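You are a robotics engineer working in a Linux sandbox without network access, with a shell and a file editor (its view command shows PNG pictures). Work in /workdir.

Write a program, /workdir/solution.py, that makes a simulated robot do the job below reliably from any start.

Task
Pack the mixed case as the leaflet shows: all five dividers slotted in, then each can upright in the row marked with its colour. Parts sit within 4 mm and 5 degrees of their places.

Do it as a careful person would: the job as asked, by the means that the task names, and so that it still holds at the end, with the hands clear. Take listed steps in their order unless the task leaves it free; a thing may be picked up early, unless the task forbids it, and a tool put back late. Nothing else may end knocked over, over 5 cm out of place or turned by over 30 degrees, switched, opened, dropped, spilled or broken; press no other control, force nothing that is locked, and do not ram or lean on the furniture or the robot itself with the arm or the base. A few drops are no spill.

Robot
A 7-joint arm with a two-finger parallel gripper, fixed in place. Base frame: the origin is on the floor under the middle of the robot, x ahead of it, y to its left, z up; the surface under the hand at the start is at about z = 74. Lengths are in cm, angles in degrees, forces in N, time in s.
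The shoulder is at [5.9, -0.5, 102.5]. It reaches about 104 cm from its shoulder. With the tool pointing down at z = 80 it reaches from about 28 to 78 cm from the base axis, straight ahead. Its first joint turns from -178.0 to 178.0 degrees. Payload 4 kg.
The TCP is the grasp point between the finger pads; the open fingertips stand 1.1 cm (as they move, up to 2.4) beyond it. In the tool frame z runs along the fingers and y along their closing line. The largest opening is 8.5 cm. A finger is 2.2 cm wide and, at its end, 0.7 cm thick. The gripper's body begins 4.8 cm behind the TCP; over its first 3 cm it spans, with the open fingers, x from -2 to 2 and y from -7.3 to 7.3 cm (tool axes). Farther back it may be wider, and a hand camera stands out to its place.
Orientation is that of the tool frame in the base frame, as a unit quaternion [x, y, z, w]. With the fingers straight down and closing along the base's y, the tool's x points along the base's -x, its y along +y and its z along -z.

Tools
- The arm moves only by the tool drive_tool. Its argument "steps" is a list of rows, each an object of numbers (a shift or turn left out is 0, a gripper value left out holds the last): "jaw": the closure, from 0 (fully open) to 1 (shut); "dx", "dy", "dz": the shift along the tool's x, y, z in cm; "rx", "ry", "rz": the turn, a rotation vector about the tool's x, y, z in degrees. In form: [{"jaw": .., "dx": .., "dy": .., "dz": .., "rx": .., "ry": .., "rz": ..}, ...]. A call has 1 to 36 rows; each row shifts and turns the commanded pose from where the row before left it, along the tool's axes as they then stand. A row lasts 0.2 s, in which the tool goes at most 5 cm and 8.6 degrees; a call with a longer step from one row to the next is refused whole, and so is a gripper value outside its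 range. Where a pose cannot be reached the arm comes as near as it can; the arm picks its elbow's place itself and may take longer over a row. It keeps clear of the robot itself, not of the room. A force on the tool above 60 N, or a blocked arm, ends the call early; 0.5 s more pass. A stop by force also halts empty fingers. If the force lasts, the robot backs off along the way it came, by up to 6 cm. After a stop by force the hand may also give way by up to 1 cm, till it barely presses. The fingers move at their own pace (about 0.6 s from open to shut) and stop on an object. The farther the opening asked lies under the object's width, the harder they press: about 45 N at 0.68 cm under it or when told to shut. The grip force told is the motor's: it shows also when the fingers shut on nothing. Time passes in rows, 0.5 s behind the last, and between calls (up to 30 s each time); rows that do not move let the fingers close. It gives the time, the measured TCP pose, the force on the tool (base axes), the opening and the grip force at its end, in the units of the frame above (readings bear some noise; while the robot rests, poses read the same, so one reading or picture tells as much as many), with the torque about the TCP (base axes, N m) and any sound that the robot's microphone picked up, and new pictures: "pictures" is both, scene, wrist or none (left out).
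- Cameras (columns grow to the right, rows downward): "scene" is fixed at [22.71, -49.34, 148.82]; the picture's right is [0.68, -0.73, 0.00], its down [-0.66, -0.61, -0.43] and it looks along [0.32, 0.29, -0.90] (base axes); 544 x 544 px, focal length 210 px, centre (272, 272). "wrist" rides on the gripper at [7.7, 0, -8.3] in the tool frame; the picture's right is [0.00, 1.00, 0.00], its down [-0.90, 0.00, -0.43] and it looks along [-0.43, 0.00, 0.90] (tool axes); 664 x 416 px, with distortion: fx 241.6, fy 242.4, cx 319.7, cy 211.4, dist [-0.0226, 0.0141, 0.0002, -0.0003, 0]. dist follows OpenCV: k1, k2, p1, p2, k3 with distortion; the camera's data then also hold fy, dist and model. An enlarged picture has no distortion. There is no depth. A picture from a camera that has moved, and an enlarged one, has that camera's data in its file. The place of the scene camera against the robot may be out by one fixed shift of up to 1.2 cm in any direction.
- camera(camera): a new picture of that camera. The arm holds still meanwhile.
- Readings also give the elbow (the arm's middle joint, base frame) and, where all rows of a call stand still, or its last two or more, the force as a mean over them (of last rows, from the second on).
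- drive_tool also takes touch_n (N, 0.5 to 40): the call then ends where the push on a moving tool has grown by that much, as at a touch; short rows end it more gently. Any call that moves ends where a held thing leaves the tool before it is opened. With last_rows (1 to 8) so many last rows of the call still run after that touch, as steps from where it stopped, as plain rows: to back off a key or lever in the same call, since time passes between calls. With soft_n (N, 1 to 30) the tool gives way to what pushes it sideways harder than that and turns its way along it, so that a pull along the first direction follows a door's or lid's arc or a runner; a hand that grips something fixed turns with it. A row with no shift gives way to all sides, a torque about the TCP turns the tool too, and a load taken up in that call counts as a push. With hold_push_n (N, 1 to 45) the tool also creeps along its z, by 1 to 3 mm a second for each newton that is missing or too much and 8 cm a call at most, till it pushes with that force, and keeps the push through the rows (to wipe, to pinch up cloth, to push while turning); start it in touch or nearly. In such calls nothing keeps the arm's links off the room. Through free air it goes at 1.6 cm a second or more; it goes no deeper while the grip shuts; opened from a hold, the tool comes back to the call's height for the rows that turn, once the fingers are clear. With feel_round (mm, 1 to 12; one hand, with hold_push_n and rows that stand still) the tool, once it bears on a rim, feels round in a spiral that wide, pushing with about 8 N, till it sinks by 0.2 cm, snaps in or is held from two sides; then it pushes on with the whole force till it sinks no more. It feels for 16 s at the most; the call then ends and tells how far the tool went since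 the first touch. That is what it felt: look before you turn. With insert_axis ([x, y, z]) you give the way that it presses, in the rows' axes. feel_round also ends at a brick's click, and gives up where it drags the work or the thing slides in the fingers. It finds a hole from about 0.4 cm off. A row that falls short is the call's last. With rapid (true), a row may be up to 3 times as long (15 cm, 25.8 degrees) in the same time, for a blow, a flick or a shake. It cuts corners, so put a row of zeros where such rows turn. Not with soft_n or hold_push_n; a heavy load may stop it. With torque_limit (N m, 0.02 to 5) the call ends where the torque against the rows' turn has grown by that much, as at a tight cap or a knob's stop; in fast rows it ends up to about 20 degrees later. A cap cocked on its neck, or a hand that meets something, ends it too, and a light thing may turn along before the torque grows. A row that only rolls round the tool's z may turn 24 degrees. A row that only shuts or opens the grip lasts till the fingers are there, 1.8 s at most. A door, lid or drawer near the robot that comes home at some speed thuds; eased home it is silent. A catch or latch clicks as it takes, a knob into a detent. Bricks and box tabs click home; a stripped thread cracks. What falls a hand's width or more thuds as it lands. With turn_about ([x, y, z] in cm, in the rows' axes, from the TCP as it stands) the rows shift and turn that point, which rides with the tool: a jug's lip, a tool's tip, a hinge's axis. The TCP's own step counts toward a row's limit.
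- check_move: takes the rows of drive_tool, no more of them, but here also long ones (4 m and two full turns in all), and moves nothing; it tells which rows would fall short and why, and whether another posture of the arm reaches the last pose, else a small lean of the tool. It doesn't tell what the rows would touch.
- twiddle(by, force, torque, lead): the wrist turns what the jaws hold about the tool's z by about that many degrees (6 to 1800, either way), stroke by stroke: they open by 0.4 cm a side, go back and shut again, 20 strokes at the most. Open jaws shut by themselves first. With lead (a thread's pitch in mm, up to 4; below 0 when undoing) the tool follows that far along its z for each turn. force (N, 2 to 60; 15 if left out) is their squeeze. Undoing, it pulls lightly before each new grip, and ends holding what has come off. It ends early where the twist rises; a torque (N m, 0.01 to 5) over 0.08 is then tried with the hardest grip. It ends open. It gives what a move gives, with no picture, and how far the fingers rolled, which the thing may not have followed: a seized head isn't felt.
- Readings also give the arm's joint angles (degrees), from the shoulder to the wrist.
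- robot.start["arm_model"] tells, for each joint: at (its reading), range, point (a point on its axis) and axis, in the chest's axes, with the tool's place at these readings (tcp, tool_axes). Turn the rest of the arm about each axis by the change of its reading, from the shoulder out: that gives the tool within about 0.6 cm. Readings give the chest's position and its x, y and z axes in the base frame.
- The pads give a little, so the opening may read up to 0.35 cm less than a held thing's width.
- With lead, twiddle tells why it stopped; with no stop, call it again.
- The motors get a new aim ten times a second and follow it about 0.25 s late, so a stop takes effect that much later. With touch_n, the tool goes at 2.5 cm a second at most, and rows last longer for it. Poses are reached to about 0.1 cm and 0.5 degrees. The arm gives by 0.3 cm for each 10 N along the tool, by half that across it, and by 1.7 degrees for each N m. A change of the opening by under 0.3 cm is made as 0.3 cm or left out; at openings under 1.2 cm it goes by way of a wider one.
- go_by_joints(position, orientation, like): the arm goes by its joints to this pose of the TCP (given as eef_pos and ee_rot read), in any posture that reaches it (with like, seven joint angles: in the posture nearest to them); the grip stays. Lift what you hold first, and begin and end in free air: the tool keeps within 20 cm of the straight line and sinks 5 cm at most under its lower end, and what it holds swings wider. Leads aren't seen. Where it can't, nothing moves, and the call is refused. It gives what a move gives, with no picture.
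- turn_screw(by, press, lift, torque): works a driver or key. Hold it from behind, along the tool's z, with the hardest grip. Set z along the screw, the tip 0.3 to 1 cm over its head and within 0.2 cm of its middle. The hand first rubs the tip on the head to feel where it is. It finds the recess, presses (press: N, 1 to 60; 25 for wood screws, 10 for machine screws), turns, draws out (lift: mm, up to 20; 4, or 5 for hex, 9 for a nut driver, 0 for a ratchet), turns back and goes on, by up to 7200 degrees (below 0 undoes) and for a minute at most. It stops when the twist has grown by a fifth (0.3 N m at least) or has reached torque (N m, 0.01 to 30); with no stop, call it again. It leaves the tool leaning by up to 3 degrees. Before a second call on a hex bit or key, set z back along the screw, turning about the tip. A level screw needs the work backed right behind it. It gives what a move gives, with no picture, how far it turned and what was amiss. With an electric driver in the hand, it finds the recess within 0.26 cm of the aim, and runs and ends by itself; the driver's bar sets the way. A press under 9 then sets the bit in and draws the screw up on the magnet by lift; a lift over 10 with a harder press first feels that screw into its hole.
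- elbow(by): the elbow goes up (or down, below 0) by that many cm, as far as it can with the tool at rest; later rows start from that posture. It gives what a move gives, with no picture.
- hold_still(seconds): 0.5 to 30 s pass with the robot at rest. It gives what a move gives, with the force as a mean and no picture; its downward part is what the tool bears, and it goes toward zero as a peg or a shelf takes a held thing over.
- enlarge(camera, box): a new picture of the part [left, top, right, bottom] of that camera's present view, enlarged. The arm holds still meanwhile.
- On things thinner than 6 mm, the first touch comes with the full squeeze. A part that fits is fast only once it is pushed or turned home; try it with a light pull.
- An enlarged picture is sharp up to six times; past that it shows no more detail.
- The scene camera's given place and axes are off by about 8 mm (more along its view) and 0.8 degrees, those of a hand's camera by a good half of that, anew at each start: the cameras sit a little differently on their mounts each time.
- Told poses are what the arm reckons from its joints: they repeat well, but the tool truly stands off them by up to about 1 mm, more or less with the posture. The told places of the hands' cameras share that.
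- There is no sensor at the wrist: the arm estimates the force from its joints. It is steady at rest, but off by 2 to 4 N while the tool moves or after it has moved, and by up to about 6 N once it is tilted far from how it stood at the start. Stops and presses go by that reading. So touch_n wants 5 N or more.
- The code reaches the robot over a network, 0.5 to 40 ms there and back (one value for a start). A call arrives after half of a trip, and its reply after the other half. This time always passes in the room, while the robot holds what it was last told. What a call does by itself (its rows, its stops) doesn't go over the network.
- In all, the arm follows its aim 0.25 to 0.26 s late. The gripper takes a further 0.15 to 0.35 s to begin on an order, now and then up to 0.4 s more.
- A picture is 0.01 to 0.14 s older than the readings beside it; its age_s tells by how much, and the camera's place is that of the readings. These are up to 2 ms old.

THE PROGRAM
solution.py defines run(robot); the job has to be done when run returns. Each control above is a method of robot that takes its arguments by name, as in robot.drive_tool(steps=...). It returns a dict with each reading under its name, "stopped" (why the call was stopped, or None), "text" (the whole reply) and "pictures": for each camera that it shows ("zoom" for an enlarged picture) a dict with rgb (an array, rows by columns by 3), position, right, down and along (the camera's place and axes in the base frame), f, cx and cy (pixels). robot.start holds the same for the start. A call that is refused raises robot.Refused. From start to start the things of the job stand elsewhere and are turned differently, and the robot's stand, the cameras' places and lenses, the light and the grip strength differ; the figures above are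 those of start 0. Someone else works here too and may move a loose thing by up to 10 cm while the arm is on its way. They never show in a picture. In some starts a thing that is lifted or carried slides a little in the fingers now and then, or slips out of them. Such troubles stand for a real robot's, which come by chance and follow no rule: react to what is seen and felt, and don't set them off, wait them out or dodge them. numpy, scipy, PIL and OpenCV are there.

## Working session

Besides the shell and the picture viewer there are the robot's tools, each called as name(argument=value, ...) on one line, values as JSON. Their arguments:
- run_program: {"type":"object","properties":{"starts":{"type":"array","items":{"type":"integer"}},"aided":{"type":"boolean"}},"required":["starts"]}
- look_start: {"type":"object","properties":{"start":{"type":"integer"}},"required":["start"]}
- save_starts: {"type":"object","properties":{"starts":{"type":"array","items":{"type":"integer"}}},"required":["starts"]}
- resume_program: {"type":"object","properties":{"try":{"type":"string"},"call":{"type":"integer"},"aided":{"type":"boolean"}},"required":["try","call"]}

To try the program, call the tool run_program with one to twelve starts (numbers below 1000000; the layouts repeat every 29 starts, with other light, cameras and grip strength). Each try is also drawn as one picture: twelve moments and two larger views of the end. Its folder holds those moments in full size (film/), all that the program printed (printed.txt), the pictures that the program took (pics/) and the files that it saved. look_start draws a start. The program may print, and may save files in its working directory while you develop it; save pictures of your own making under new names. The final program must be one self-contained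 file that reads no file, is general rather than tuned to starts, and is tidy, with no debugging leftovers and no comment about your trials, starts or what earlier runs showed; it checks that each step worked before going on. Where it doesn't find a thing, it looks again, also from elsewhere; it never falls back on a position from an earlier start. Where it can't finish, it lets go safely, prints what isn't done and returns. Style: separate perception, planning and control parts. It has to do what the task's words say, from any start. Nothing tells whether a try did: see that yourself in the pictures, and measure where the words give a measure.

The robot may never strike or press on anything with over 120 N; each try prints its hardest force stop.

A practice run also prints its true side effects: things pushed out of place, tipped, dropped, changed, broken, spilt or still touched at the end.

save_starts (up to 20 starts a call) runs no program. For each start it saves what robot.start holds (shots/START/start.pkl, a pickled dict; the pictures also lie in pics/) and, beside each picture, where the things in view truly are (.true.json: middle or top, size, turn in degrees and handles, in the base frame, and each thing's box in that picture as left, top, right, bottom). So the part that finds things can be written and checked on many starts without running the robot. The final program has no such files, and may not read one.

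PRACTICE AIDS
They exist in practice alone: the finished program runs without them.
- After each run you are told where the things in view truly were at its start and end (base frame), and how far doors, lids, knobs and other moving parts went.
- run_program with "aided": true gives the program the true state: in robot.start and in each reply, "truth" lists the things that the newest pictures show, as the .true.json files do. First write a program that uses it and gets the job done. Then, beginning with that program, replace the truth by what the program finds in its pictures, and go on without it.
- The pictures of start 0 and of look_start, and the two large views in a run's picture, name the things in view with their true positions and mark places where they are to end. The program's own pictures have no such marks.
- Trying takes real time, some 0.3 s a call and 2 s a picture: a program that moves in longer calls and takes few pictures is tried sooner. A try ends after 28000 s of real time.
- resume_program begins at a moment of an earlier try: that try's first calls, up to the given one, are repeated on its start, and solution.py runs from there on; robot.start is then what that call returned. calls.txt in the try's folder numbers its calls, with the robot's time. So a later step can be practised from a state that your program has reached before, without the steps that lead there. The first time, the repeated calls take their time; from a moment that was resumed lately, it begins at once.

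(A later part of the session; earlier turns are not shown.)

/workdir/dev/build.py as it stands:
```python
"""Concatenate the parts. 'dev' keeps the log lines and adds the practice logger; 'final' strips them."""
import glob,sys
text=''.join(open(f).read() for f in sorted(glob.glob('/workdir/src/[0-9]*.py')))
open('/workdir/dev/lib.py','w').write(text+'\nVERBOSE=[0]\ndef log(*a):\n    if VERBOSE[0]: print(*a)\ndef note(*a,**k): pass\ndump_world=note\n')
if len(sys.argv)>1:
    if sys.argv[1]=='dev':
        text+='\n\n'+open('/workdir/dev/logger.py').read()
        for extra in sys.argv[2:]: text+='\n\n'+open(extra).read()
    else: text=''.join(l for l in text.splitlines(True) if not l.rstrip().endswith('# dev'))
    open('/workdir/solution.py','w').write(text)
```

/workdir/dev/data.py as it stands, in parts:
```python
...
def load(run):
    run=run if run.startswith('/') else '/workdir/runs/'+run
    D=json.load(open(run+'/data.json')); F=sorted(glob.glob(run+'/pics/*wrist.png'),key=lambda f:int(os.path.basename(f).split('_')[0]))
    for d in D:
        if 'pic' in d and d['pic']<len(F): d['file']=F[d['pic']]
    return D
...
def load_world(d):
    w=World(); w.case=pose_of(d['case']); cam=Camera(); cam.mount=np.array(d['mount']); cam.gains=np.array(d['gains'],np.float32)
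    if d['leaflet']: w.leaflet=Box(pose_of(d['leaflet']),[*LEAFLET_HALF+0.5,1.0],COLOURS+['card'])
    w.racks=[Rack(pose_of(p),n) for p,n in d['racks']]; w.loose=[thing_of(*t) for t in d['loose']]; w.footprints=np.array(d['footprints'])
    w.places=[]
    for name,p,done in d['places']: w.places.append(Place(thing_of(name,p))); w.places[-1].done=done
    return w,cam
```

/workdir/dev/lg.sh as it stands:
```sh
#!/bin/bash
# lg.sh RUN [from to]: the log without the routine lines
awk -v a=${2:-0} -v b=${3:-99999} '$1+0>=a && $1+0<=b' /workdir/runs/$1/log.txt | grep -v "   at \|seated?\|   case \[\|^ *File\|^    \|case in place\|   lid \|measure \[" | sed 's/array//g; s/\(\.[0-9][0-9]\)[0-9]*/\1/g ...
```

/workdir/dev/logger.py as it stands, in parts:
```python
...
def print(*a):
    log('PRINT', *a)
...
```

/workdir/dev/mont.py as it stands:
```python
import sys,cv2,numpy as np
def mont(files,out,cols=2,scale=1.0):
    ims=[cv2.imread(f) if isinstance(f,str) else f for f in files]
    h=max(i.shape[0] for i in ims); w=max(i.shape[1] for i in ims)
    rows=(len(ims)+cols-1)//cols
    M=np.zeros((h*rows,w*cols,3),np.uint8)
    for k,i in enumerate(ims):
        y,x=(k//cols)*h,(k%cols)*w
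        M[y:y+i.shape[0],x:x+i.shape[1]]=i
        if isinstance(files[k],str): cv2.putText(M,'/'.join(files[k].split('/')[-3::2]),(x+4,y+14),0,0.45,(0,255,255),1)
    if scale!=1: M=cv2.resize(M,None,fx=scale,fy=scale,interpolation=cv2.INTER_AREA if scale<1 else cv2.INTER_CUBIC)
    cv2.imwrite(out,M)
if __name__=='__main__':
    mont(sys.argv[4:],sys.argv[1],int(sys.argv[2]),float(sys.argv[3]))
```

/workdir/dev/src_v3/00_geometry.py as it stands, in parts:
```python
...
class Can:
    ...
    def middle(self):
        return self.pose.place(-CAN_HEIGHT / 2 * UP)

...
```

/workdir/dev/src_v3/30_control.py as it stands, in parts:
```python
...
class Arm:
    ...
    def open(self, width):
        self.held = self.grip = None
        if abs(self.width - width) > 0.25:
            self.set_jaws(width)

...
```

```bash
cd /workdir; sed -n 1,330p src/20_planning.py
```

```text
# =============================================================================
# Planning
# =============================================================================

class Place:
    """Where one part belongs: the part in the case's frame, and whether it is there."""

    def __init__(self, part):
        self.part, self.done = part, False

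    def thing(self, case):
        return self.part.at(case @ self.part.pose)


class World:
    """What is known about the things on the table."""

    def __init__(self):
        self.case = self.leaflet = None
        self.racks, self.loose = [], []
        self.places = [Place(Divider(kind, level(x, y, SEATED_TOP - DIVIDER_HEIGHT / 2, yaw)))
                       for kind, x, y, yaw in DIVIDER_PLACES]
        self.footprints = np.zeros((0, 2))
        self.attempts = []  # the tool poses at which a grip has been tried

    def add_cells(self, labels):
        for colour, column in itertools.product(COLOURS, COLUMNS):
            self.places.append(Place(Can(colour, level(ROWS[labels.index(colour)], column, LID + CASE_FLOOR))))

    def packed(self, kind=object):
        """The parts that are in their places, in the case's frame."""
        return [place.part for place in self.places if place.done and isinstance(place.part, kind)]

    def unpacked(self, known=()):
        """One part for each of the job that is neither packed nor among the known things."""
        parts = [place.part for place in self.places[:len(DIVIDER_PLACES)]]
        parts += [Can(colour, Pose()) for colour in COLOURS for _ in COLUMNS]
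        for thing in self.packed() + list(known):
            parts = [part for part in parts if part.name != thing.name] + [
                part for part in parts if part.name == thing.name][1:]
        return parts

    def strays(self):
        """The loose things that do not stand on the table or in a rack."""
        return [thing for thing in self.loose if not thing.standing or over_case(self.case, thing.middle)]

    def note_racks(self):
        """Put a rack under standing dividers that have none yet, in place of one that has been moved."""
        for kind in DIVIDER_LENGTH:
            poses = [thing.pose for thing in self.loose if thing.name == f"{kind} divider" and thing.standing]
            if not all(any(rack.holds(pose.p) for rack in self.racks) for pose in poses):
                rack = Rack(Pose(np.mean([pose.p for pose in poses], 0), poses[0].R).at_height(TABLE), len(poses))
                self.racks = [rack] + [other for other in self.racks if gap(other.pose.p, rack.pose.p) > 14]

    def case_solids(self):
        (x, y), z, wall = CASE_HALF, CASE_HEIGHT / 2, CASE_WALL / 2
        boxes = [((0, 0, TABLE), (x, y, CASE_FLOOR))]
        for side in (-1, 1):
            boxes += [((side * (x - wall), 0, TABLE + z), (wall, y, z)),
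                      ((0, side * (y - wall), TABLE + z), (x, wall, z)),
                      ((side * (x + 0.5), 0, RIM - 0.8), (0.5, 5, 0.6))]
        return [Box(self.case @ Pose(middle), half) for middle, half in boxes]

    def solids(self, without=None):
        fixed = self.case_solids() + self.racks + [self.leaflet] * bool(self.leaflet)
        return (fixed + [place.thing(self.case) for place in self.places if place.done]
                + [thing for thing in self.loose if thing is not without])

    def note_table(self):
        """Remember where things stand: the table reaches at least that far."""
        standing = [thing for thing in self.loose if isinstance(thing, Can) and thing.standing]
        points = [solid.pose.place(solid.outline)[:, :2] for solid in standing + self.case_solids()[:1]]
        points = np.vstack([self.footprints] + points)
        self.footprints = points[spatial.ConvexHull(points).vertices]

    def table_margin(self, points):
        """How far level points surely lie inside the table's edge."""
        sides = spatial.ConvexHull(self.footprints).equations
        return -(points[..., :2] @ sides[:, :2].T + sides[:, 2]).max(-1)

    def table_area(self, step):
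        return Area(self.footprints.min(0) - 25, self.footprints.max(0) + 25, step)


# ---- The arm's reach and the hand's room -------------------------------------

def wrist_of(pose):
    return pose.p - WRIST_TO_TCP * pose.R[:, 2]


def swing_and_yaw(pose):
    """The tool's lean from straight down as a rotation vector, and its yaw counted from the arm's plane."""
    axis = np.cross(-UP, pose.R[:, 2])
    swing = axis / max(norm(axis), 1e-9) * lean_of(pose)
    plane = azimuth(wrist_of(pose))
    return swing, plane + wrap(angle_of(turn(-swing) @ pose.R[:, 0]) - plane)


def blend(a, b, fractions):
    """Poses between two tool poses, turning the way round that the wrist can follow."""
    (swing_a, yaw_a), (swing_b, yaw_b) = swing_and_yaw(a), swing_and_yaw(b)
    return [Pose(a.p + f * (b.p - a.p),
                 turn(swing_a + f * (swing_b - swing_a)) @ tool_down(a.p, yaw_a + f * (yaw_b - yaw_a)).R)
            for f in fractions]


def reachable(pose, slack=0.0):
    """Whether the arm, elbow up, takes a tool pose well away from its joints' limits and a straight wrist."""
    arm = wrist_of(pose) - SHOULDER
    length = norm(arm)
    if not WRIST_RANGE[0] + slack <= length <= WRIST_RANGE[1] - min(slack, 0) / 2 or norm(arm[:2]) < 18 + slack:
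        return False
    drop = math.degrees(math.acos((length ** 2 + FOREARM ** 2 - UPPER_ARM ** 2) / (2 * length * FOREARM)))
    forearm = turn(drop * heading(angle_of(arm) + 90)) @ arm / length
    bend = math.degrees(math.acos(np.clip(forearm @ pose.R[:, 2], -1, 1)))
    swing, yaw = swing_and_yaw(pose)
    return 22 + 2 * slack < bend < 110 - min(slack, 0) and abs(yaw - angle_of(arm)) < 140 - 0.3 * norm(swing) - min(slack, 0)


def within_reach(pose):
    """The pose, drawn towards the robot as far as the arm's length demands."""
    arm = wrist_of(pose) - SHOULDER
    excess = norm(arm[:2]) - math.sqrt(max(WRIST_RANGE[1] ** 2 - arm[2] ** 2, 0)) + 0.01
    return pose.shifted(-max(excess, 0) * heading(angle_of(arm)))


def viewpoint(eye, target, yaw):
    """A tool pose that puts the camera near the eye point, facing the target, turned near a yaw."""
    for pull, pitch in itertools.product((0, -4, 4, -8, 8, -12, 12, 16, 20, 24, 28, 32), (18, 5)):
        place = eye - pull * heading(azimuth(eye))
        sight = (target - place) / norm(target - place)
        axis = np.cross(-UP, sight)
        swing = turn(axis / max(norm(axis), 1e-9) * math.degrees(math.acos(-sight[2])))
        for change in sorted(range(-180, 180, 15), key=abs):
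            axes = swing @ tool_down(place, yaw + change, pitch).R
            pose = Pose(place - axes @ CAMERA_IN_TOOL, axes)
            if reachable(pose, 8) and lean_of(pose) < 50:
                return pose
    return None


def box_points(*spans):
    """Points on the surface of a box that is given by its spans along x, y and z."""
    points = lattice(*(np.linspace(low, high, math.ceil((high - low) / 1.8) + 1) for low, high in spans))
    return points[(np.isclose(points, np.min(spans, 1)) | np.isclose(points, np.max(spans, 1))).any(1)]


@functools.lru_cache(None)
def hand_points(width):
    """Points on the fingers, the gripper's body, the camera and the wrist, in the tool frame."""
    finger = np.vstack([np.linspace(a, b, math.ceil(norm(b - a).max() / 0.7) + 1).reshape(-1, 3)
                        for a, b in finger_links(width)])
    finger = np.unique(np.vstack([finger, finger * [0, 1, 1]]).round(2), axis=0)
    parts = [finger, finger * [1, -1, 1],
             box_points((-2, 2), (-3.6, 3.6), (-8, -4.8)), box_points((-5.4, -2), (-2, 2), (-12, -8.5)),
             box_points((6.3, 9.8), (-1.6, 1.6), (-12, -8.2)), box_points((2, 8.2), (-5.2, 5.2), (-17, -14))]
    parts += [circle(4.2 if z > -14 else 4.9, 12, z) for z in np.arange(-10.3, -37, -3.2)]
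    return np.vstack(parts)


class Obstacles:
    """Measures the room between points and the table or a set of solids."""

    def __init__(self, solids):
        self.solids = solids
        corners = [solid.pose.place(solid.outline) for solid in solids]
        self.low, self.high = np.array([c.min(0) - 3 for c in corners]), np.array([c.max(0) + 3 for c in corners])

    def room(self, points):
        """The least distance, up to 3 cm."""
        least = min(3.0, points[:, 2].min() - TABLE)
        points = points[points[:, 2] < self.high[:, 2].max()]
        if len(points):
            for k in np.flatnonzero(((self.low < points.max(0)) & (self.high > points.min(0))).all(1)):
                least = min(least, self.solids[k].distance(points).min())
        return least


class Relief:
    """The height of what stands on the table, widened by a margin."""

    def __init__(self, solids, margin):
        self.area = Area((-20, -110), (125, 110), 0.5)
        self.heights = np.full(self.area.shape, TABLE, np.float32)
        for solid in solids:
            corners = solid.pose.place(solid.outline)
            low, high = self.cells(corners.min(0) - 0.5), self.cells(corners.max(0) + 1)
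            xs, ys = self.area.xs[low[0]:high[0]], self.area.ys[low[1]:high[1]]
            zs = np.arange(corners[:, 2].max(), corners[:, 2].min() - 0.5, -0.5)
            inside = solid.distance(lattice(xs, ys, zs)).reshape(len(xs), len(ys), len(zs)) < 0.25
            patch = self.heights[low[0]:high[0], low[1]:high[1]]
            np.maximum(patch, (inside * zs).max(-1), out=patch, casting="unsafe")
        size = 2 * round(margin / self.area.step) + 1
        self.heights = cv2.dilate(self.heights, cv2.getStructuringElement(cv2.MORPH_ELLIPSE, (size, size)))

    def cells(self, points):
        cells = np.round((points[..., :2] - self.area.low) / self.area.step).astype(int)
        return np.clip(cells, 0, np.array(self.area.shape) - 1)

    def lowest(self, places, offsets):
        """How low origins at level places may go before one of the offset points touches."""
        cells = self.cells(places[..., None, :2] + offsets[..., :2])
        return (self.heights[cells[..., 0], cells[..., 1]] - offsets[..., 2]).max(-1)


# ---- Paths -------------------------------------------------------------------

HEADROOM, CARRY_MARGIN = 2.5, 1.0
MAX_SLIDE = 5.5
STAND_OFF = 9.0


def plan_transit(world, start, goal):
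    """Tool poses from start to goal: up, across above every can, and down."""
    relief = Relief(world.solids() if world.case else [], 3.0)
    poses = blend(start, goal, np.linspace(0, 1, 24))
    offsets = np.array([hand_points(MAX_OPENING) @ pose.R.T for pose in poses])
    height = max(relief.lowest(np.array([pose.p for pose in poses]), offsets).max(),
                 LID + CASE_FLOOR - offsets[..., 2].min()) + HEADROOM
    return [within_reach(pose.at_height(max(pose.p[2], height))) for pose in poses] + [goal]


def above_things(world, pose):
    """The tool pose, raised as far as the open hand needs to stay clear of all things."""
    relief = Relief(world.solids() if world.case else [], 2.0)
    lowest = relief.lowest(pose.p, hand_points(MAX_OPENING) @ pose.R.T) + HEADROOM
    return within_reach(pose.at_height(max(pose.p[2], lowest)))


def outermost(points, count):
    """A well spread selection of points, beginning with the one farthest along the tool."""
    chosen = [points[:, 2].argmax()]
    distances = norm(points - points[chosen[0]])
    while len(chosen) < count:
        chosen.append(distances.argmax())
        distances = np.minimum(distances, norm(points - points[chosen[-1]]))
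    return points[chosen]


def lifted(world, thing, grip):
    """The tool's pose with the held thing raised clear of the table, its rack or the case."""
    bottom = thing.pose.place(thing.outline)[:, 2].min()
    if over_case(world.case, thing.middle, 1.0):
        support = RIM
    else:
        support = TABLE + RACK_HEIGHT * isinstance(thing, Divider)
    return (thing.pose @ grip.pose).shifted(max(support + grip.slide - bottom, 0) * UP)


def drop_risk(world, places, drops):
    """What it costs to carry a thing for 1 cm at places, as far above the table as given."""
    return 1 + 8 * ramp(drops, 6.5, 12) + 0.7 * np.maximum(drops - 12, 0) + 12 * ramp(world.table_margin(places), 3, -2)


def safest_route(world, relief, offsets, bottom, start, goal):
    """Level points from start to goal along which the offset points can stay low and over the table."""
    area = world.table_area(1.0)
    places = area.points(TABLE)
    risks = drop_risk(world, places, relief.lowest(places, offsets) + bottom - TABLE)
    risks = (risks + ndimage.gaussian_filter(risks, 1.5)).ravel()
    cells = lattice(*map(range, area.shape)).astype(int)
    edges = []
    for step in ((1, 0), (0, 1), (1, 1), (1, -1), (2, 1), (2, -1), (1, 2), (1, -2)):
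        first = np.flatnonzero(((cells + step >= 0) & (cells + step < area.shape)).all(1))
        second = first + step[0] * area.shape[1] + step[1]
        edges.append([math.hypot(*step) * (risks[first] + risks[second]), first, second])
    weights, first, second = np.hstack(edges)
    graph = sparse.csr_array((weights, (first.astype(np.int32), second.astype(np.int32))), (len(cells),) * 2)
    ends = [gap(places, point).argmin() for point in (start, goal)]
    previous = sparse.csgraph.dijkstra(graph, False, ends[1], return_predecessors=True)[1]
    route = ends[:1]
    while route[-1] != ends[1]:
        route.append(previous[route[-1]])
    route = ndimage.gaussian_filter1d(places.reshape(-1, 3)[route, :2], 1.0, axis=0, mode="nearest")
    return np.vstack([start[:2], route[2:-2], goal[:2]])


def plan_carry(world, relief, thing, grip, target, slack=0.0):
    """Tool poses that bring a thing over a target pose and keep it low on the way, or None."""
    start, goal = lifted(world, thing, grip), lifted(world, thing.at(target), grip)
    load, hand = grip.pose.local(thing.outline), hand_points(round(grip.width, 1))
    points = np.vstack([load, outermost(hand[hand[:, 2] > -18], 70), outermost(hand[hand[:, 2] <= -18], 20)])
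    headroom = np.outer(np.where(np.arange(len(points)) < len(load), grip.slide, HEADROOM), UP)
    routes = [np.array([start.p[:2], goal.p[:2]])]
    routes += [safest_route(world, relief, points @ pose.R.T - headroom, (load @ pose.R[2]).min(), start.p, goal.p)
               for pose in (start, goal)]
    fractions = np.linspace(0, 1, 81)
    places, lengths = [], []
    for route in routes:
        run = np.r_[0, np.cumsum(gap(route[1:], route[:-1]) + 1e-6)]
        places.append(np.column_stack([np.interp(fractions * run[-1], run, side) for side in route.T]))
        lengths.append(run[-1])
    places, steps = np.array(places), np.array(lengths)[:, None] * fractions[1]
    best = (np.inf, None, None)
    for timing in ((0.1, 0.85), (0.6, 0.95), (0.05, 0.4)):
        poses = blend(start, goal, ramp(fractions, *timing))
        offsets = np.array([points @ pose.R.T for pose in poses])
        heights = ease_heights(relief.lowest(places, offsets - headroom), steps, start.p[2], goal.p[2])
        drops = heights + offsets[:, :len(load), 2].min(1) - TABLE
        costs = (steps * drop_risk(world, places, drops)).sum(1)
        costs += 4 * (np.abs(np.diff(heights)).sum(1) + heights[:, [0, -1]].sum(1))
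        for k in np.flatnonzero(costs < best[0]):
            path = [Pose([*place, height], pose.R) for place, height, pose in zip(places[k], heights[k], poses)]
            if costs[k] < best[0] and all(reachable(pose, slack) for pose in path[::4]):
                best = costs[k], path
    return best[1]


def ease_heights(heights, steps, first, last):
    """Height profiles that climb before they must and sink after they may.

    Within 3 cm of its ends a path keeps the height that it has just outside, for there
    the room was measured exactly, without the relief's margin.
    """
    count = heights.shape[1]
    rows, columns = np.arange(len(heights))[:, None], np.arange(count)
    near = np.where(steps * count > 7, np.ceil(3 / steps), 0).astype(int)
    heights = heights[rows, np.clip(columns, near, count - 1 - near)]
    heights = np.maximum(heights, np.maximum(first * (columns <= near), last * (columns >= count - 1 - near)))
    heights = ndimage.maximum_filter1d(heights, 3)
    apart = np.abs(columns[:, None] - columns)
    return (heights[:, None] - 2.5 * np.maximum(steps[..., None], 0.2) * apart).max(-1)


def corner_first(divider):
    """A divider's pose in a slot, tipped in its own plane so that one end of its lowest edge leads."""
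    normal = divider.pose.R[:, 1]
    along, points = np.cross(normal, UP), divider.pose.place(divider.outline)
```

```bash
cd /workdir; sed -n 330,620p src/20_planning.py
```

```text
    along, points = np.cross(normal, UP), divider.pose.place(divider.outline)
    half = min(((points - divider.middle) @ along).max(), RACK_LENGTH / 2)
    corner = np.r_[divider.middle[:2], SLOT_FLOOR] + half * along
    return turned_about(divider.pose, corner, math.degrees(math.atan(0.6 / half)) * normal)


def jiggle(goal, divider):
    """Tool poses that circle while a divider, even one that has slid, passes the rim and finds its guides."""
    heights = np.arange(10.4, 6.2, -0.05)
    shifts = np.resize(circle(1, 6), (len(heights), 3)) * [0.3, 0.15, 0] + np.outer(heights, UP)
    return [goal.shifted(divider.R @ shift) for shift in shifts] + [goal.shifted(6.0 * UP)]


# ---- Grips -------------------------------------------------------------------

MAX_LEAN = 63.0


@dataclasses.dataclass
class Grip:
    """A way to hold a thing: the tool's pose in the thing's frame, and the openings on it and round it."""
    pose: Pose
    width: float
    opening: float
    release: float
    cost: float
    squeeze: float = 0.0  # the opening to ask for
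    slide: float = MAX_SLIDE  # the room to leave under the thing in case it slides
    raising: Pose = Pose()  # how the closing fingers turn the thing, in its own frame
    grazing: bool = False  # whether the fingertips go down onto what the thing lies on

    def taken(self, thing):
        return thing.at(thing.pose @ self.raising)

    def on(self, thing):
        return thing.pose @ self.raising @ self.pose


def backed_off(pose, distance):
    return pose @ Pose(-distance * UP)


def fits_hand(thing, pose):
    """Whether a thing stays clear of the palm and the camera with the tool at a pose in its frame."""
    x, _, z = pose.local(thing.outline).T
    return not ((z < -4.4) & (np.abs(x) < 2.6) | (z < -7.5) & (np.abs(x - 2.2) < 8.4)).any()


def can_grips(can):
    """Grips round the body: near the lid if the can is upright, else as near its middle as may be."""
    width, yaws = 2 * CAN_RADIUS, range(0, 360, 15)
    if can.pose.R[2, 2] > 0.85:
        return [Grip(tool_down(-3.1 * UP, yaw, tilt), width, MAX_OPENING, 7.6, 0.05 * abs(tilt))
                for tilt in (0, 12, 24, 36, 46, -12, -22) for yaw in yaws]
    grips = []
    for depth, tilt in itertools.product((3.1, 4.2, 5.5, CAN_HEIGHT / 2, 10.2, 11.5, 12.6), range(-170, 181, 10)):
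        poses = [backed_off(tool_down(-depth * UP, yaw, tilt), 0.5) for yaw in yaws]
        if fits_hand(can, poses[0]):
            grips += [Grip(pose, width, MAX_OPENING, 7.6, 0.2 * abs(depth - CAN_HEIGHT / 2) + 2 * abs(aside),
                           raising=Pose(aside * pose.R[:, 1])) for pose in poses for aside in (0, -0.55, 0.55)]
    return grips


def face_pose(offset, height, yaw, tilt):
    return backed_off(tool_down([offset, 0, height], yaw, tilt), fingertip(DIVIDER_THICKNESS))


def top_grips():
    """Grips on a standing divider's faces; those at the middle, deep and straight, are best."""
    stances = itertools.product((0, -2, 2, -4, 4, -7.2, 7.2), (3.0, 2.2), (0, 180), (0, -15, 15, -30, 30))
    return [Grip(face_pose(offset, DIVIDER_HEIGHT / 2 - depth, yaw, tilt), DIVIDER_THICKNESS, 2.0, 2.0,
                 0.3 * abs(offset) + 0.04 * abs(tilt) + (3.0 - depth), slide=3.6)
            for offset, depth, yaw, tilt in stances]


def face_grips(divider):
    """Grips on a fallen divider's faces from all round, also such that raise it about its lower edge."""
    stances = itertools.product(np.linspace(-1, 1, 11) * (divider.half[0] - 1.4), (-1.3, 0, 1.3), (0, 180),
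                                range(-180, 180, 15))
    poses = [(pose, stance[0]) for stance in stances for pose in [face_pose(*stance)] if fits_hand(divider, pose)]
    grips = []
    for side, angle in [(1, 0), *itertools.product((-1, 1), (-24, -12, 12, 24))]:
        hinge = Pose(side * DIVIDER_HEIGHT / 2 * UP)
        raising = hinge @ Pose(R=turn(angle * X)) @ hinge.inverse()
        swing = DIVIDER_HEIGHT * math.sin(math.radians(abs(angle)))
        if angle == 0 or (side * divider.pose.R[2, 2] < 0.1 and divider.pose.R[2] @ raising.p > 0.2 * swing):
            opening = min(2.4 + 2 * swing, MAX_OPENING)
            grips += [Grip(pose, DIVIDER_THICKNESS, opening, 2.0, 0.1 * abs(offset) + 0.06 * abs(angle), raising=raising)
                      for pose, offset in poses]
    return grips


def edge_grips(divider):
    """Light grips across a fallen divider's two long edges, between its notches."""
    stances = [(1.5, tilt) for tilt in (0, -20, 20, -35, 35, -45, 45, -55, 55)] + [(0.7, 0), (0.15, 0)]
    offsets = [offset for offset in 1.8 * np.arange(-7, 8) if abs(offset) < divider.half[0] - 1.3
               and np.abs(offset - np.array(NOTCHES[divider.kind][0])).min() > 1.7]
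    grips = []
    for face, offset, yaw, (depth, tilt) in itertools.product((-90, 90), offsets, (0, 180), stances):
        pose = Pose(R=turn(face * X)) @ backed_off(tool_down(offset * X, yaw, tilt), fingertip(DIVIDER_HEIGHT) - depth)
        grazing = depth < DIVIDER_THICKNESS
        if fits_hand(divider, pose) and not (grazing and abs(divider.pose.R[2, 1]) < 0.99):
            grips.append(Grip(pose, DIVIDER_HEIGHT, MAX_OPENING, 8.0, 0.15 * abs(offset) + 2.5 - depth,
                              squeeze=DIVIDER_HEIGHT - 0.4, grazing=grazing))
    return grips


def grips_for(thing):
    if isinstance(thing, Can):
        grips = can_grips(thing)
    else:
        grips = top_grips() if thing.standing else face_grips(thing) + edge_grips(thing)
    return [grip for grip in grips if lean_of(grip.on(thing)) < MAX_LEAN]


# ---- Moves -------------------------------------------------------------------

@dataclasses.dataclass
class Target:
    """A pose in which to put a thing down."""
    pose: Pose
    cost: float = 0.0
    yaws: range = None  # for a can: the turns about its axis that the tool may have there
    focus: np.ndarray = None  # a point that the camera had best be near
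    rack: Rack = None  # the rack in whose slot it lies

    def poses(self, grip):
        if self.yaws is None:
            return [self.pose]
        return [self.pose @ level(0, 0, 0, yaw - angle_of(grip.pose.R[:, 1]) - 90) for yaw in self.yaws]


@dataclasses.dataclass
class Move:
    """A thing, a grip for it, the target to bring it to and its exact pose there."""
    thing: object
    grip: Grip
    target: Target
    pose: Pose


def crowding(obstacles, pose, widths, least):
    """A cost for having the hand at a pose and bringing it there; infinite without the least room."""
    if not all(map(reachable, (pose, pose.shifted(3 * UP), within_reach(backed_off(pose, STAND_OFF))))):
        return np.inf
    room = 3.0
    for distance, width in [(0, width) for width in widths] + [(d, widths[0]) for d in (2.5, 5, 9)]:
        room = min(room, obstacles.room(backed_off(pose, distance).place(hand_points(width))))
        if room < least:
            return np.inf
    stretch = norm(wrist_of(pose) + 10 * UP - SHOULDER) - WRIST_RANGE[1]
    return 2 * max(0.0, 1.2 - room) + 0.4 * max(0.0, stretch) + 0.06 * max(0.0, lean_of(pose) - 46)


def choose_target(obstacles, tool, grip, targets):
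    """The least cost at which a grip can put its thing into one of the targets, that target and the pose."""
    options, yaw = [], swing_and_yaw(tool)[1]
    for target in targets:
        for pose in target.poses(grip):
            goal = pose @ grip.pose
            if lean_of(goal) < MAX_LEAN:
                aside = 0 if target.focus is None else gap(goal.place(CAMERA_IN_TOOL), target.focus)
                options.append((target.cost + 0.04 * aside + 0.003 * abs(swing_and_yaw(goal)[1] - yaw), target, pose))
    best = np.inf, None, None
    for cost, target, pose in sorted(options, key=lambda option: option[0]):
        if cost < best[0]:
            cost += crowding(obstacles, pose @ grip.pose, (grip.release, grip.width), 0.3)
            best = (cost, target, pose) if cost < best[0] else best
    return best


class Planner:
    """Plans the moves of one thing among all the others."""

    def __init__(self, world, thing):
        self.world, self.thing = world, thing
        self.solids = world.solids(without=thing)
        self.obstacles, self.relief = Obstacles(self.solids), Relief(self.solids, CARRY_MARGIN)
        self.others = [other for other in world.loose if other is not thing]

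    def picks(self, thing):
        """The grips that the hand has room for, with their costs, best first; those tried before cost more."""
        least, picks = 0.45 if thing.standing else 0.2, []
        for grip in grips_for(thing):
            tool = grip.on(thing)
            cost = crowding(self.obstacles, backed_off(tool, 0.8 * grip.grazing), (grip.opening, grip.width), least)
            if cost < np.inf:
                tries = sum(norm(tool.p - other.p) < 1.5 and angle_between(tool, other) < 22
                            for other in self.world.attempts)
                picks.append((grip.cost + cost + 0.7 * tries ** 2, grip))
        return sorted(picks, key=lambda pick: pick[0])

    def is_free(self, target):
        """Whether no loose thing lies in a target or above it."""
        points = np.vstack([target.pose.place(self.thing.outline) + rise * UP for rise in (0, 1.5, 3, 6, 9)])
        least = 0.1 if isinstance(self.thing, Can) else 0.8
        return all(other.distance(points).min() > least for other in self.others)

    def move(self, thing, picks, targets):
        """The best way to bring the thing from a pose into one of the targets, or None."""
        targets, best = list(filter(self.is_free, targets)), (np.inf, None)
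        for cost, grip in picks if targets else []:
            if cost + min(target.cost for target in targets) >= best[0] - 0.3:
                break
            extra, target, pose = choose_target(self.obstacles, grip.on(thing), grip, targets)
            if cost + extra < best[0] and plan_carry(self.world, self.relief, grip.taken(thing), grip, pose):
                best = cost + extra, Move(thing, grip, target, pose)
        return best[1]

    def first_of(self, thing, picks, targets, goes_on):
        """The best move to a target from which the thing can go on, or None."""
        for _ in range(5):
            move = self.move(thing, picks, targets)
            if move is None or goes_on(thing.at(move.pose)):
                return move
            targets = [target for target in targets if target is not move.target]
        return None

    def packing(self, place, thing=None):
        """The move into a place, or None."""
        thing, pose = thing or self.thing, place.thing(self.world.case).pose
        if isinstance(thing, Can):
            targets = [Target(pose, yaws=range(45, 360, 90), focus=self.world.case.p)]
        else:
            targets = [Target(pose @ level(0, 0, 0, yaw)) for yaw in (0, 180)]
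        return self.move(thing, self.picks(thing), targets)

    def regripping(self, place):
        """A move of a standing can to a spot from which it can go into a place, or None."""
        return self.first_of(self.thing, self.picks(self.thing), self.standing_spots(),
                             lambda can: self.packing(place, can))

    def righting(self, thing=None, stages=None):
        """The first move on the way to having a fallen thing stand again, or None."""
        thing = thing or self.thing
        if stages is None and isinstance(thing, Can):
            stages = [self.standing_spots(), self.lying_spots()]
        elif stages is None:
            stages = [self.slots(on_end=False), self.slots(on_end=True), self.rests_on_case()]
        picks = self.picks(thing)
        for rank, targets in enumerate(stages):
            move = self.first_of(thing, picks, targets, lambda after: rank == 0 or self.righting(after, stages[:rank]))
            if move:
                return move
        return None

    def free_spots(self, radius):
        """A few spread out spots with a free radius round them and their costs; near and roomy ones first."""
        grid = self.world.table_area(1.5).points(TABLE).reshape(-1, 3)
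        grid = grid[self.world.table_margin(grid) > CAN_RADIUS, :2]
        tight, roomy = (Relief(self.solids, margin).lowest(grid, np.zeros((1, 3))) <= TABLE
                        for margin in (radius, radius + 3))
        costs = 0.04 * gap(grid, self.thing.middle) + 0.01 * gap(grid, self.world.case.p) + 1.0 * ~roomy
        spots = []
        for k in np.argsort(costs):
            if tight[k] and len(spots) < 10 and all(gap(grid[k], spot) > 7 for spot, _ in spots):
                spots.append((grid[k], costs[k]))
        return spots

    def standing_spots(self):
        return [Target(level(*spot, LID), cost, range(0, 360, 30)) for spot, cost in self.free_spots(CAN_RADIUS + 1.5)]

    def lying_spots(self):
        lying = Pose(CAN_HEIGHT / 2 * X, turn(90 * Y))
        return [Target(level(*spot, TABLE + CAN_RADIUS, yaw) @ lying, cost, range(0, 360, 180))
                for spot, cost in self.free_spots(CAN_HEIGHT / 2 + 1.5)[:4] for yaw in range(0, 360, 45)]

    def slots(self, on_end):
        """The poses of a divider in the racks' slots, upright or standing on either end."""
        if on_end:
            stances = [Pose(self.thing.half[0] * UP, turn(angle * Y)) for angle in (-90, 90)]
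        else:
            stances = [Pose(DIVIDER_HEIGHT / 2 * UP)]
        fixed = Obstacles([solid for solid in self.solids if not isinstance(solid, Rack)])
        targets = [Target(slot @ level(shift, 0, 0, yaw) @ stance, 0.2 * abs(shift), rack=rack)
                   for rack in self.world.racks for slot in rack.slots
                   for shift, yaw, stance in itertools.product((0, -2.5, 2.5), (0, 180), stances)]
        return [target for target in targets if fixed.room(target.pose.place(self.thing.outline) + UP) > 1.0]

    def rests_on_case(self):
        """The poses of a divider lying flat across the case: on its rim, or a short one on the long ones."""
        short = self.thing.kind == "short"
        if short and not all(place.done for place in self.world.places[:2]):
            return []
        stances = itertools.product((0, -PITCH, PITCH), (-1, 1) if short else (0,), (90, 270), (-90, 90))
        return [Target(self.world.case @ level(x, y, RIM + DIVIDER_THICKNESS / 2, yaw) @ Pose(R=turn(face * X)),
                       0.03 * abs(x)) for x, y, yaw, face in stances]
```

```bash
cd /workdir; for s in 39 48; do echo == $s; W=200 dev/lg.sh 021_start$s | grep -v "FILL\|SEAT\|  grip\| pick " | head -50; cat runs/021_start$s/printed.txt | head -30; done
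```

```text
== 39
 0 MODE can
 26 survey [41.02 -2.36] 91.18 [-0.18 0.12 0.05 0.39 0.17 -0.75] [76.35 -2.97 86.86] [0, 0, 0, 0, 0] strays [] missing []
 36 grip 0.29
 61 grip 0.33
 86 grip 0.29
110 grip 0.29
135 grip 0.33
152 labels ['black', 'red', 'blue', 'orange'] 1
157 grip 6.56
158 DROP black can row 14 of 17 [33.87, -13.71, 99.91]
159 PRINT Looking again: the black can slipped out of the fingers.
186 search black can [(np.float64(0.13), ([47.92, -6.4 , 84.83])), (np.float64(0.13), ([ 41.81, -13.01, 84.4 ])), (np.float64(0.12), ([39.48, 7.31, 85.02])), (np.float64(0.12), ([47.78, 4.46, 84.42]))
194 ends [-0.04, 0.1]
194 examine black can 0.17 [ 46.53 -10.07 86. ] yaw 68 tilt 130 4
203 ends [-0.04, 0.1]
203 examine black can 0.15 [ 39.57 -16.16 85.78] yaw -16 tilt 138 4
211 ends [0.04, 0.01]
211 examine black can 0.16 [41. 3. 88.62] yaw 87 tilt 94 4
227 search black can [(np.float64(0.12), ([47.78, 8.57, 82.16])), (np.float64(0.11), ([ 48.14, -13.81, 82.33])), (np.float64(0.1), ([47.7 , 4.41, 84.78])), (np.float64(0.09), ([42.62, 5.84, 87.79]))]
236 ends [0.1, -0.05]
236 examine black can 0.12 [45.72 9.66 87.05] yaw 97 tilt 150 4
244 ends [0.1, -0.14]
244 examine black can 0.17 [ 46. -10.97 86.63] yaw -173 tilt 121 4
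252 ends [-0.07, -0.12]
252 examine black can 0.16 [48.82 1.72 84.49] yaw -180 tilt 93 4
252 survey [40.95 -2.77] 91.01 [-0.18 0.12 0.05 0.39 0.17 -0.75] [76.35 -2.97 86.86] [1, 1, 1, 1, 1, 0, 0, 0, 0, 0, 0, 0, 0, 0, 0, 0, 0] strays [] missing ['black can']
257 grip 6.56
274 grip 6.6
275 DROP black can row 23 of 26 [41.03, -13.62, 99.87]
276 PRINT Looking again: the black can slipped out of the fingers.
303 search black can [(np.float64(0.14), ([ 44.7 , -12.77, 84.19])), (np.float64(0.12), ([47.71, 0.98, 84.93])), (np.float64(0.12), ([39.74, 7.28, 84.77])), (np.float64(0.1), ([48.26, 16.01, 80.9 ]))]
311 ends [0.01, 0.1]
311 examine black can 0.16 [ 46.92 -25.62 84.87] yaw -72 tilt 128 4
317 ends [-0.07, -0.03]
317 examine black can 0.22 [48.69 1.17 84.16] yaw -150 tilt 89 3
325 ends [-0.13, 0.1]
325 examine black can 0.15 [44.43 5.83 85.17] yaw 42 tilt 125 4
325 search black can [(np.float64(0.14), ([ 44.7 , -12.77, 84.19])), (np.float64(0.12), ([47.71, 0.98, 84.93])), (np.float64(0.12), ([39.74, 7.28, 84.77])), (np.float64(0.1), ([48.26, 16.01, 80.9 ]))]
334 ends [0.05, 0.1]
334 examine black can 0.2 [ 45.92 -26.5 86.42] yaw -78 tilt 140 4
340 ends [-0.06, -0.02]
340 examine black can 0.21 [48.79 1.06 84.07] yaw -173 tilt 90 3
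348 ends [-0.12, 0.1]
348 examine black can 0.15 [44.51 10.3 85.67] yaw 96 tilt 122 4
348 search red can []
364 search black can [(np.float64(0.12), ([47.7 , 8.43, 82.2 ])), (np.float64(0.11), ([ 44.65, -12.76, 84.19])), (np.float64(0.1), ([39.72, 7.23, 84.92])), (np.float64(0.08), ([47.68, 1.22, 85.1 ]))]
373 ends [-0.06, 0.1]
373 examine black can 0.14 [46.78 4.5 85.54] yaw 79 tilt 134 4
382 ends [-0.0, 0.1]
382 examine black can 0.18 [ 45.75 -27.2 85.99] yaw -75 tilt 139 4
== 48
 0 MODE can
 26 search orange can []
 42 search orange can []
 42 survey [39.87 -6.3 ] 87.64 [ 0.27 0.06 -0.19 0.43 -0.14 0.18] [74.35 -7.03 86.86] [0, 0, 0, 0, 0] strays [] missing ['orange can']
 51 grip 0.29
 76 grip 0.29
100 grip 0.29
125 grip 0.29
149 grip 0.29
166 labels ['black', 'red', 'blue', 'orange'] 1
171 grip 6.57
172 DROP black can row 0 of 27 [44.0, -52.35, 91.95]
173 PRINT Looking again: the black can slipped out of the fingers.
200 search orange can []
216 search orange can []
216 survey [39.77 -6.5 ] 87.46 [ 0.27 0.06 -0.19 0.43 -0.14 0.18] [74.35 -7.03 86.86] [1, 1, 1, 1, 1, 0, 0, 0, 0, 0, 0, 0, 0, 0, 0, 0, 0] strays [] missing ['orange can']
222 grip 6.53
223 DROP black can row 11 of 26 [44.83, -31.87, 94.72]
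224 PRINT Looking again: the black can slipped out of the fingers.
251 search orange can []
251 search black can [(np.float64(0.17), ([ 46.19, -17.7 , 82.21])), (np.float64(0.17), ([ 52.56, -45.09, 81.78])), (np.float64(0.14), ([ 46.68, -10.49, 84.23])), (np.float64(0.12), ([43.1 , 3.69, 84.
259 ends [0.1, -0.08]
259 examine black can 0.13 [ 46.84 -17.12 88.26] yaw -159 tilt 167 4
268 ends [-0.1, 0.1]
268 examine black can 0.23 [ 51.22 -47.78 83.23] yaw 110 tilt 119 4
276 ends [-0.08, 0.1]
276 examine black can 0.15 [ 44.84 -14.08 85.97] yaw -85 tilt 132 4
278 untwist [86.6, -38.8, 155.0, 24.8, -173.8, -117.4, -93.2]
281 untwist [85.0, -39.3, 147.8, 24.8, -168.7, -117.5, -95.4]
295 search orange can []
295 search black can [(np.float64(0.13), ([ 46.15, -17.71, 82.3 ])), (np.float64(0.12), ([ 52.51, -48.6 , 78.37])), (np.float64(0.11), ([47.6 , 3.75, 82.44])), (np.float64(0.1), ([ 46.79, -10.66, 84.6
304 ends [-0.02, 0.1]
304 examine black can 0.12 [ 43.85 -17.8 87.21] yaw -119 tilt 152 4
313 ends [0.1, -0.12]
313 examine black can 0.22 [ 52.55 -49.26 77.36] yaw 6 tilt 90 4
322 ends [-0.02, 0.1]
322 examine black can 0.14 [47.07 0.54 85.87] yaw -38 tilt 139 4
322 survey [39.76 -6.49] 87.45 [ 0.27 0.06 -0.19 0.43 -0.14 0.18] [74.35 -7.03 86.86] [1, 1, 1, 1, 1, 0, 0, 0, 0, 0, 0, 0, 0, 0, 0, 0, 0] strays [] missing ['orange can', 'black can']
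327 grip 6.6
328 DROP black can row 3 of 15 [38.84, -32.46, 94.63]
329 PRINT Looking again: the black can slipped out of the fingers.
356 search black can [(np.float64(0.16), ([ 46.2 , -17.72, 82.23])), (np.float64(0.14), ([ 46.63, -10.39, 84.4 ])), (np.float64(0.13), ([43.2 , 3.69, 84.17])), (np.float64(0.09), ([43.04, 2.02, 84.77]
364 ends [0.1, -0.1]
364 examine black can 0.12 [ 42.98 -14.86 85.84] yaw 9 tilt 127 4
373 ends [0.1, -0.07]
373 examine black can 0.17 [ 44.94 -14.03 85.92] yaw 79 tilt 132 4
382 ends [-0.13, -0.07]
382 examine black can 0.16 [41.59 -0.16 88.11] yaw -55 tilt 98 4
382 search black can [(np.float64(0.16), ([ 46.2 , -17.72, 82.23])), (np.float64(0.14), ([ 46.63, -10.39, 84.4 ])), (np.float64(0.13), ([43.2 , 3.69, 84.17])), (np.float64(0.09), ([43.04, 2.02, 84.77]
389 untwist [108.0, -59.3, 107.8, 45.6, 27.1, 109.7, -29.6]
```

```bash
cd /workdir; cat dev/data.py; cat dev/hook_drop.py dev/hook_black.py
```

```text
import sys,glob,json,pickle,os,cv2,numpy as np,subprocess,time,warnings
subprocess.run([sys.executable,'/workdir/dev/build.py'])
sys.path.insert(0,'/workdir/dev')
from lib import *
from mont import mont
np.set_printoptions(suppress=True,precision=2,linewidth=200)
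RUNS=[f'/workdir/runs/008_start{s}' for s in (1,5,8,11,14,16)]+['/workdir/runs/009_start3']+[f'/workdir/runs/010_start{s}' for s in (2,4,6,7,9,10,12,13)]
def picture(f):
    c=json.load(open(f[:-4]+'.json')); c['rgb']=cv2.imread(f)[...,::-1].copy(); return c
def shots(run):
    D=json.load(open(run+'/data.json')); F=sorted(glob.glob(run+'/pics/*wrist.png'))[1:]
    if '008' in run: D=[dict(d,eef_pos=d['eef'],ee_rot=d['rot']) for d in D if 'eef' in d]
    else: D=[dict(d,tag=d['tag'][4:]) for d in D if d['tag'].startswith('pic:')]
    assert len(D)==len(F),(run,len(D),len(F))
    for d,f in zip(D,F): d['file']=f
    return D
def view(d,cam,held=None):
    v=View(picture(d['file']),cam,Pose(d['eef_pos'],Rotation.from_quat(d['ee_rot']).as_matrix()),d['width'],held); v.d=d; return v
def truth(d,name): return [t for t in d['truth'] if name in t['name']]
def bgr(im): return np.clip(np.nan_to_num(im),0,255).astype(np.uint8)[...,::-1].copy()
def dots(im,v,P,col=(0,255,0)):
    for q in v.project(np.asarray(P)): cv2.circle(im,(int(q[0]*16),int(q[1]*16)),16,col,-1,cv2.LINE_AA,4)
    return im
def cam_of(run):
    c=Camera(); c.mount,c.gains,case=pickle.load(open(run+'/cal.pkl','rb')); return c,level(*case)
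def load(run):
    run=run if run.startswith('/') else '/workdir/runs/'+run
    D=json.load(open(run+'/data.json')); F=sorted(glob.glob(run+'/pics/*wrist.png'),key=lambda f:int(os.path.basename(f).split('_')[0]))
    for d in D:
        if 'pic' in d and d['pic']<len(F): d['file']=F[d['pic']]
    return D
def pic_at(D,n): return [d for d in D if d['n']==n and 'file' in d][0]
def tool_of(d): return Pose(d['eef_pos'],Rotation.from_quat(d['ee_rot']).as_matrix())
def pose_of(j): return Pose(j['p'],j['R'])
import re
def cam_new(run):
    """Camera of a run of the real program, from its log."""
    run=run if run.startswith('/') else '/workdir/runs/'+run
    D=load(run); l=[l for l in open(run+'/log.txt') if ' survey ' in l][0]
    m=re.match(r'\s*(\d+) survey \[(.*?)\] (\S+) \[(.*?)\]',l); cam=Camera(); cam.mount=np.array(m[4].split(),float)
    case=level(*map(float,m[2].split()),0,float(m[3])); n=int(m[1])
    balance_white([view(d,cam) for d in D if 'file' in d and d['n']<=n][-5:],case)
    return D,cam,case
def thing_of(name,p):
    a,b=name.split(); return Can(a,pose_of(p)) if b=='can' else Divider(a,pose_of(p))
def load_world(d):
    w=World(); w.case=pose_of(d['case']); cam=Camera(); cam.mount=np.array(d['mount']); cam.gains=np.array(d['gains'],np.float32)
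    if d['leaflet']: w.leaflet=Box(pose_of(d['leaflet']),[*LEAFLET_HALF+0.5,1.0],COLOURS+['card'])
    w.racks=[Rack(pose_of(p),n) for p,n in d['racks']]; w.loose=[thing_of(*t) for t in d['loose']]; w.footprints=np.array(d['footprints'])
    w.places=[]
    for name,p,done in d['places']: w.places.append(Place(thing_of(name,p))); w.places[-1].done=done
    return w,cam
# ---- forced drops (practice only) ----
import random as _random
CAP[:] = [1500, 2100]
_S = {}
def _frames():
    f = _sys._getframe(); out = {}
    while f: out.setdefault(f.f_code.co_name, f); f = f.f_back
    return out
def _drop(spy, name, k):
    if not _S:
        seed = int(abs(spy.start['eef_pos'][0] * 100 + spy.start['eef_pos'][1] * 7700)) + SEED
        _S.update(r=_random.Random(seed), seen=None, count=0); _S['mode'] = MODE or _S['r'].choice(['div', 'can']); log('MODE', _S['mode'])
    F = _frames()
    if _S['mode'] == 'div' and 'read_labels' in F: raise SystemError('dividers done')
    if 'fill' in F and sum(p.done for p in F['fill'].f_locals['world'].places) >= 5 + CANS: raise SystemError('cans done')
    if name != 'drive_tool' or 'carry' not in F or 'pack' not in F or _S['seen'] is F['carry']: return
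    _S['seen'] = F['carry']; arm = F['carry'].f_locals['arm']; r = _S['r']
    if isinstance(arm.held, Can) != (_S['mode'] == 'can') or r.random() > CHANCE or _S['count'] >= MOST: return
    _S['count'] += 1
    rows = [dict(x) for x in k['steps']]; n = min(int(len(rows) * r.random() ** POWER), len(rows) - 1)
    rows = rows[:n + 3]; rows[n]['jaw'] = 1 - (arm.width + 1.0) / 8.5
    reply = spy.r.drive_tool(steps=rows); spy.r.hold_still(seconds=0.5)
    log('DROP', arm.held.name, 'row', n, 'of', len(k['steps']), reply['eef_pos'])
    return dict(steps=[{'jaw': 1.0}])
HOOKS.append(_drop)
# ---- practice only: black cans first ----
_add = World.add_cells
def _add_reversed(self, labels):
    _add(self, labels); self.places[5:] = self.places[:4:-1]
World.add_cells = _add_reversed
```

```bash
cd /workdir; cat > dev/t40.py <<'E'
from data import *
run=sys.argv[1]; D=load(run)
k=int(sys.argv[2])
S=[d for d in D if d['tag']=='survey']; d=S[k]; w,cam=load_world(d)
print('n',d['n'],[(t.name,t.middle.round(1).tolist()) for t in w.loose])
P=[p for p in D if 'file' in p and p['n']<=d['n'] and p['n']>(S[k-1]['n'] if k else -1)]
T={}
for p in P:
    for t in p.get('truth') or []: T[t['name']]=t
for t in T.values(): print(t)
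print(len(P))
mont([cv2.imread(p['file']) for p in P[int(sys.argv[3]):int(sys.argv[4])]],'/tmp/m.png',3)
E
cat dev/mont.py; rm -f /tmp/m.png; cd dev; python3 t40.py 021_start48 0 0 9
```

```text
import sys,cv2,numpy as np
def mont(files,out,cols=2,scale=1.0):
    ims=[cv2.imread(f) if isinstance(f,str) else f for f in files]
    h=max(i.shape[0] for i in ims); w=max(i.shape[1] for i in ims)
    rows=(len(ims)+cols-1)//cols
    M=np.zeros((h*rows,w*cols,3),np.uint8)
    for k,i in enumerate(ims):
        y,x=(k//cols)*h,(k%cols)*w
        M[y:y+i.shape[0],x:x+i.shape[1]]=i
        if isinstance(files[k],str): cv2.putText(M,'/'.join(files[k].split('/')[-3::2]),(x+4,y+14),0,0.45,(0,255,255),1)
    if scale!=1: M=cv2.resize(M,None,fx=scale,fy=scale,interpolation=cv2.INTER_AREA if scale<1 else cv2.INTER_CUBIC)
    cv2.imwrite(out,M)
if __name__=='__main__':
    mont(sys.argv[4:],sys.argv[1],int(sys.argv[2]),float(sys.argv[3]))Traceback (most recent call last):
  File "/workdir/dev/t40.py", line 4, in <module>
    S=[d for d in D if d['tag']=='survey']; d=S[k]; w,cam=load_world(d)
                       ~^^^^^^^
KeyError: 'tag'
```

```bash
cd /workdir/dev; python3 - <<'E'
import json
D=json.load(open('/workdir/runs/021_start48/data.json'))
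import collections
print(collections.Counter(tuple(sorted(d)) for d in D).most_common(8))
E
```

```text
[(('by', 'call', 'ee_rot', 'eef_pos', 'force', 'ft_torque', 'gripper_force', 'joint angles', 'n', 'stopped', 't', 'width'), 650), (('by', 'call', 'ee_rot', 'eef_pos', 'force', 'ft_torque', 'gripper_force', 'joint angles', 'n', 'pic', 'stopped', 't', 'truth', 'width'), 357), (('n', 'note', 'pose', 'thing'), 36), (('case', 'footprints', 'gains', 'guess', 'leaflet', 'loose', 'mount', 'n', 'note', 'places', 'pose', 'racks', 'score', 'thing', 'views'), 26), (('n', 'note', 'pose', 'share'), 21), (('case', 'footprints', 'gains', 'leaflet', 'loose', 'mount', 'n', 'note', 'places', 'racks'), 14), (('case', 'footprints', 'gains', 'index', 'leaflet', 'loose', 'mount', 'n', 'note', 'places', 'racks'), 8)]
```

```bash
cd /workdir/dev; sed -i "s/d\['tag'\]=='survey'/d.get('note')=='survey'/" t40.py; rm -f /tmp/m.png; python3 t40.py 021_start48 0 0 9 | cut -c1-260
```

```text
n 42 [('orange can', [54.4, 39.8, 81.9]), ('red can', [59.1, -52.3, 81.9]), ('blue can', [28.3, 27.2, 81.9]), ('blue can', [60.1, 27.1, 81.9]), ('orange can', [40.2, 39.5, 81.9]), ('red can', [30.6, -41.1, 81.9]), ('black can', [36.8, -53.1, 81.9]), ('black ca
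{'name': 'can case', 'centre': [40.0, -6.2, 77.9], 'size': [31.2, 22.0, 7.8], 'yaw': -92.0, 'tilt': 0, 'foot_top_z': [74.0, 81.8]}
{'name': 'long divider', 'centre': [40.5, 13.5, 78.3], 'size': [28.3, 0.3, 7.0], 'yaw': 0.0, 'tilt': 0, 'foot_top_z': [74.8, 81.8]}
{'name': 'short divider', 'centre': [44.0, -33.7, 78.3], 'size': [21.1, 0.3, 7.0], 'yaw': 3.0, 'tilt': 0, 'foot_top_z': [74.8, 81.8]}
{'name': 'pale ale can', 'centre': [54.5, 39.9, 81.8], 'size': [6.6, 6.6, 15.7], 'yaw': 72.0, 'tilt': 0, 'foot_top_z': [74.0, 89.7]}
{'name': 'lager can', 'centre': [60.2, 27.1, 81.8], 'size': [6.6, 6.6, 15.7], 'yaw': 157.0, 'tilt': 0, 'foot_top_z': [74.0, 89.7]}
{'name': 'red ale can', 'centre': [59.9, -41.8, 81.8], 'size': [6.6, 6.6, 15.7], 'yaw': 13.0, 'tilt': 0, 'foot_top_z': [74.0, 89.7]}
{'name': 'stout can', 'centre': [36.9, -53.0, 81.8], 'size': [6.6, 6.6, 15.7], 'yaw': -73.0, 'tilt': 0, 'foot_top_z': [74.0, 89.7]}
20
```

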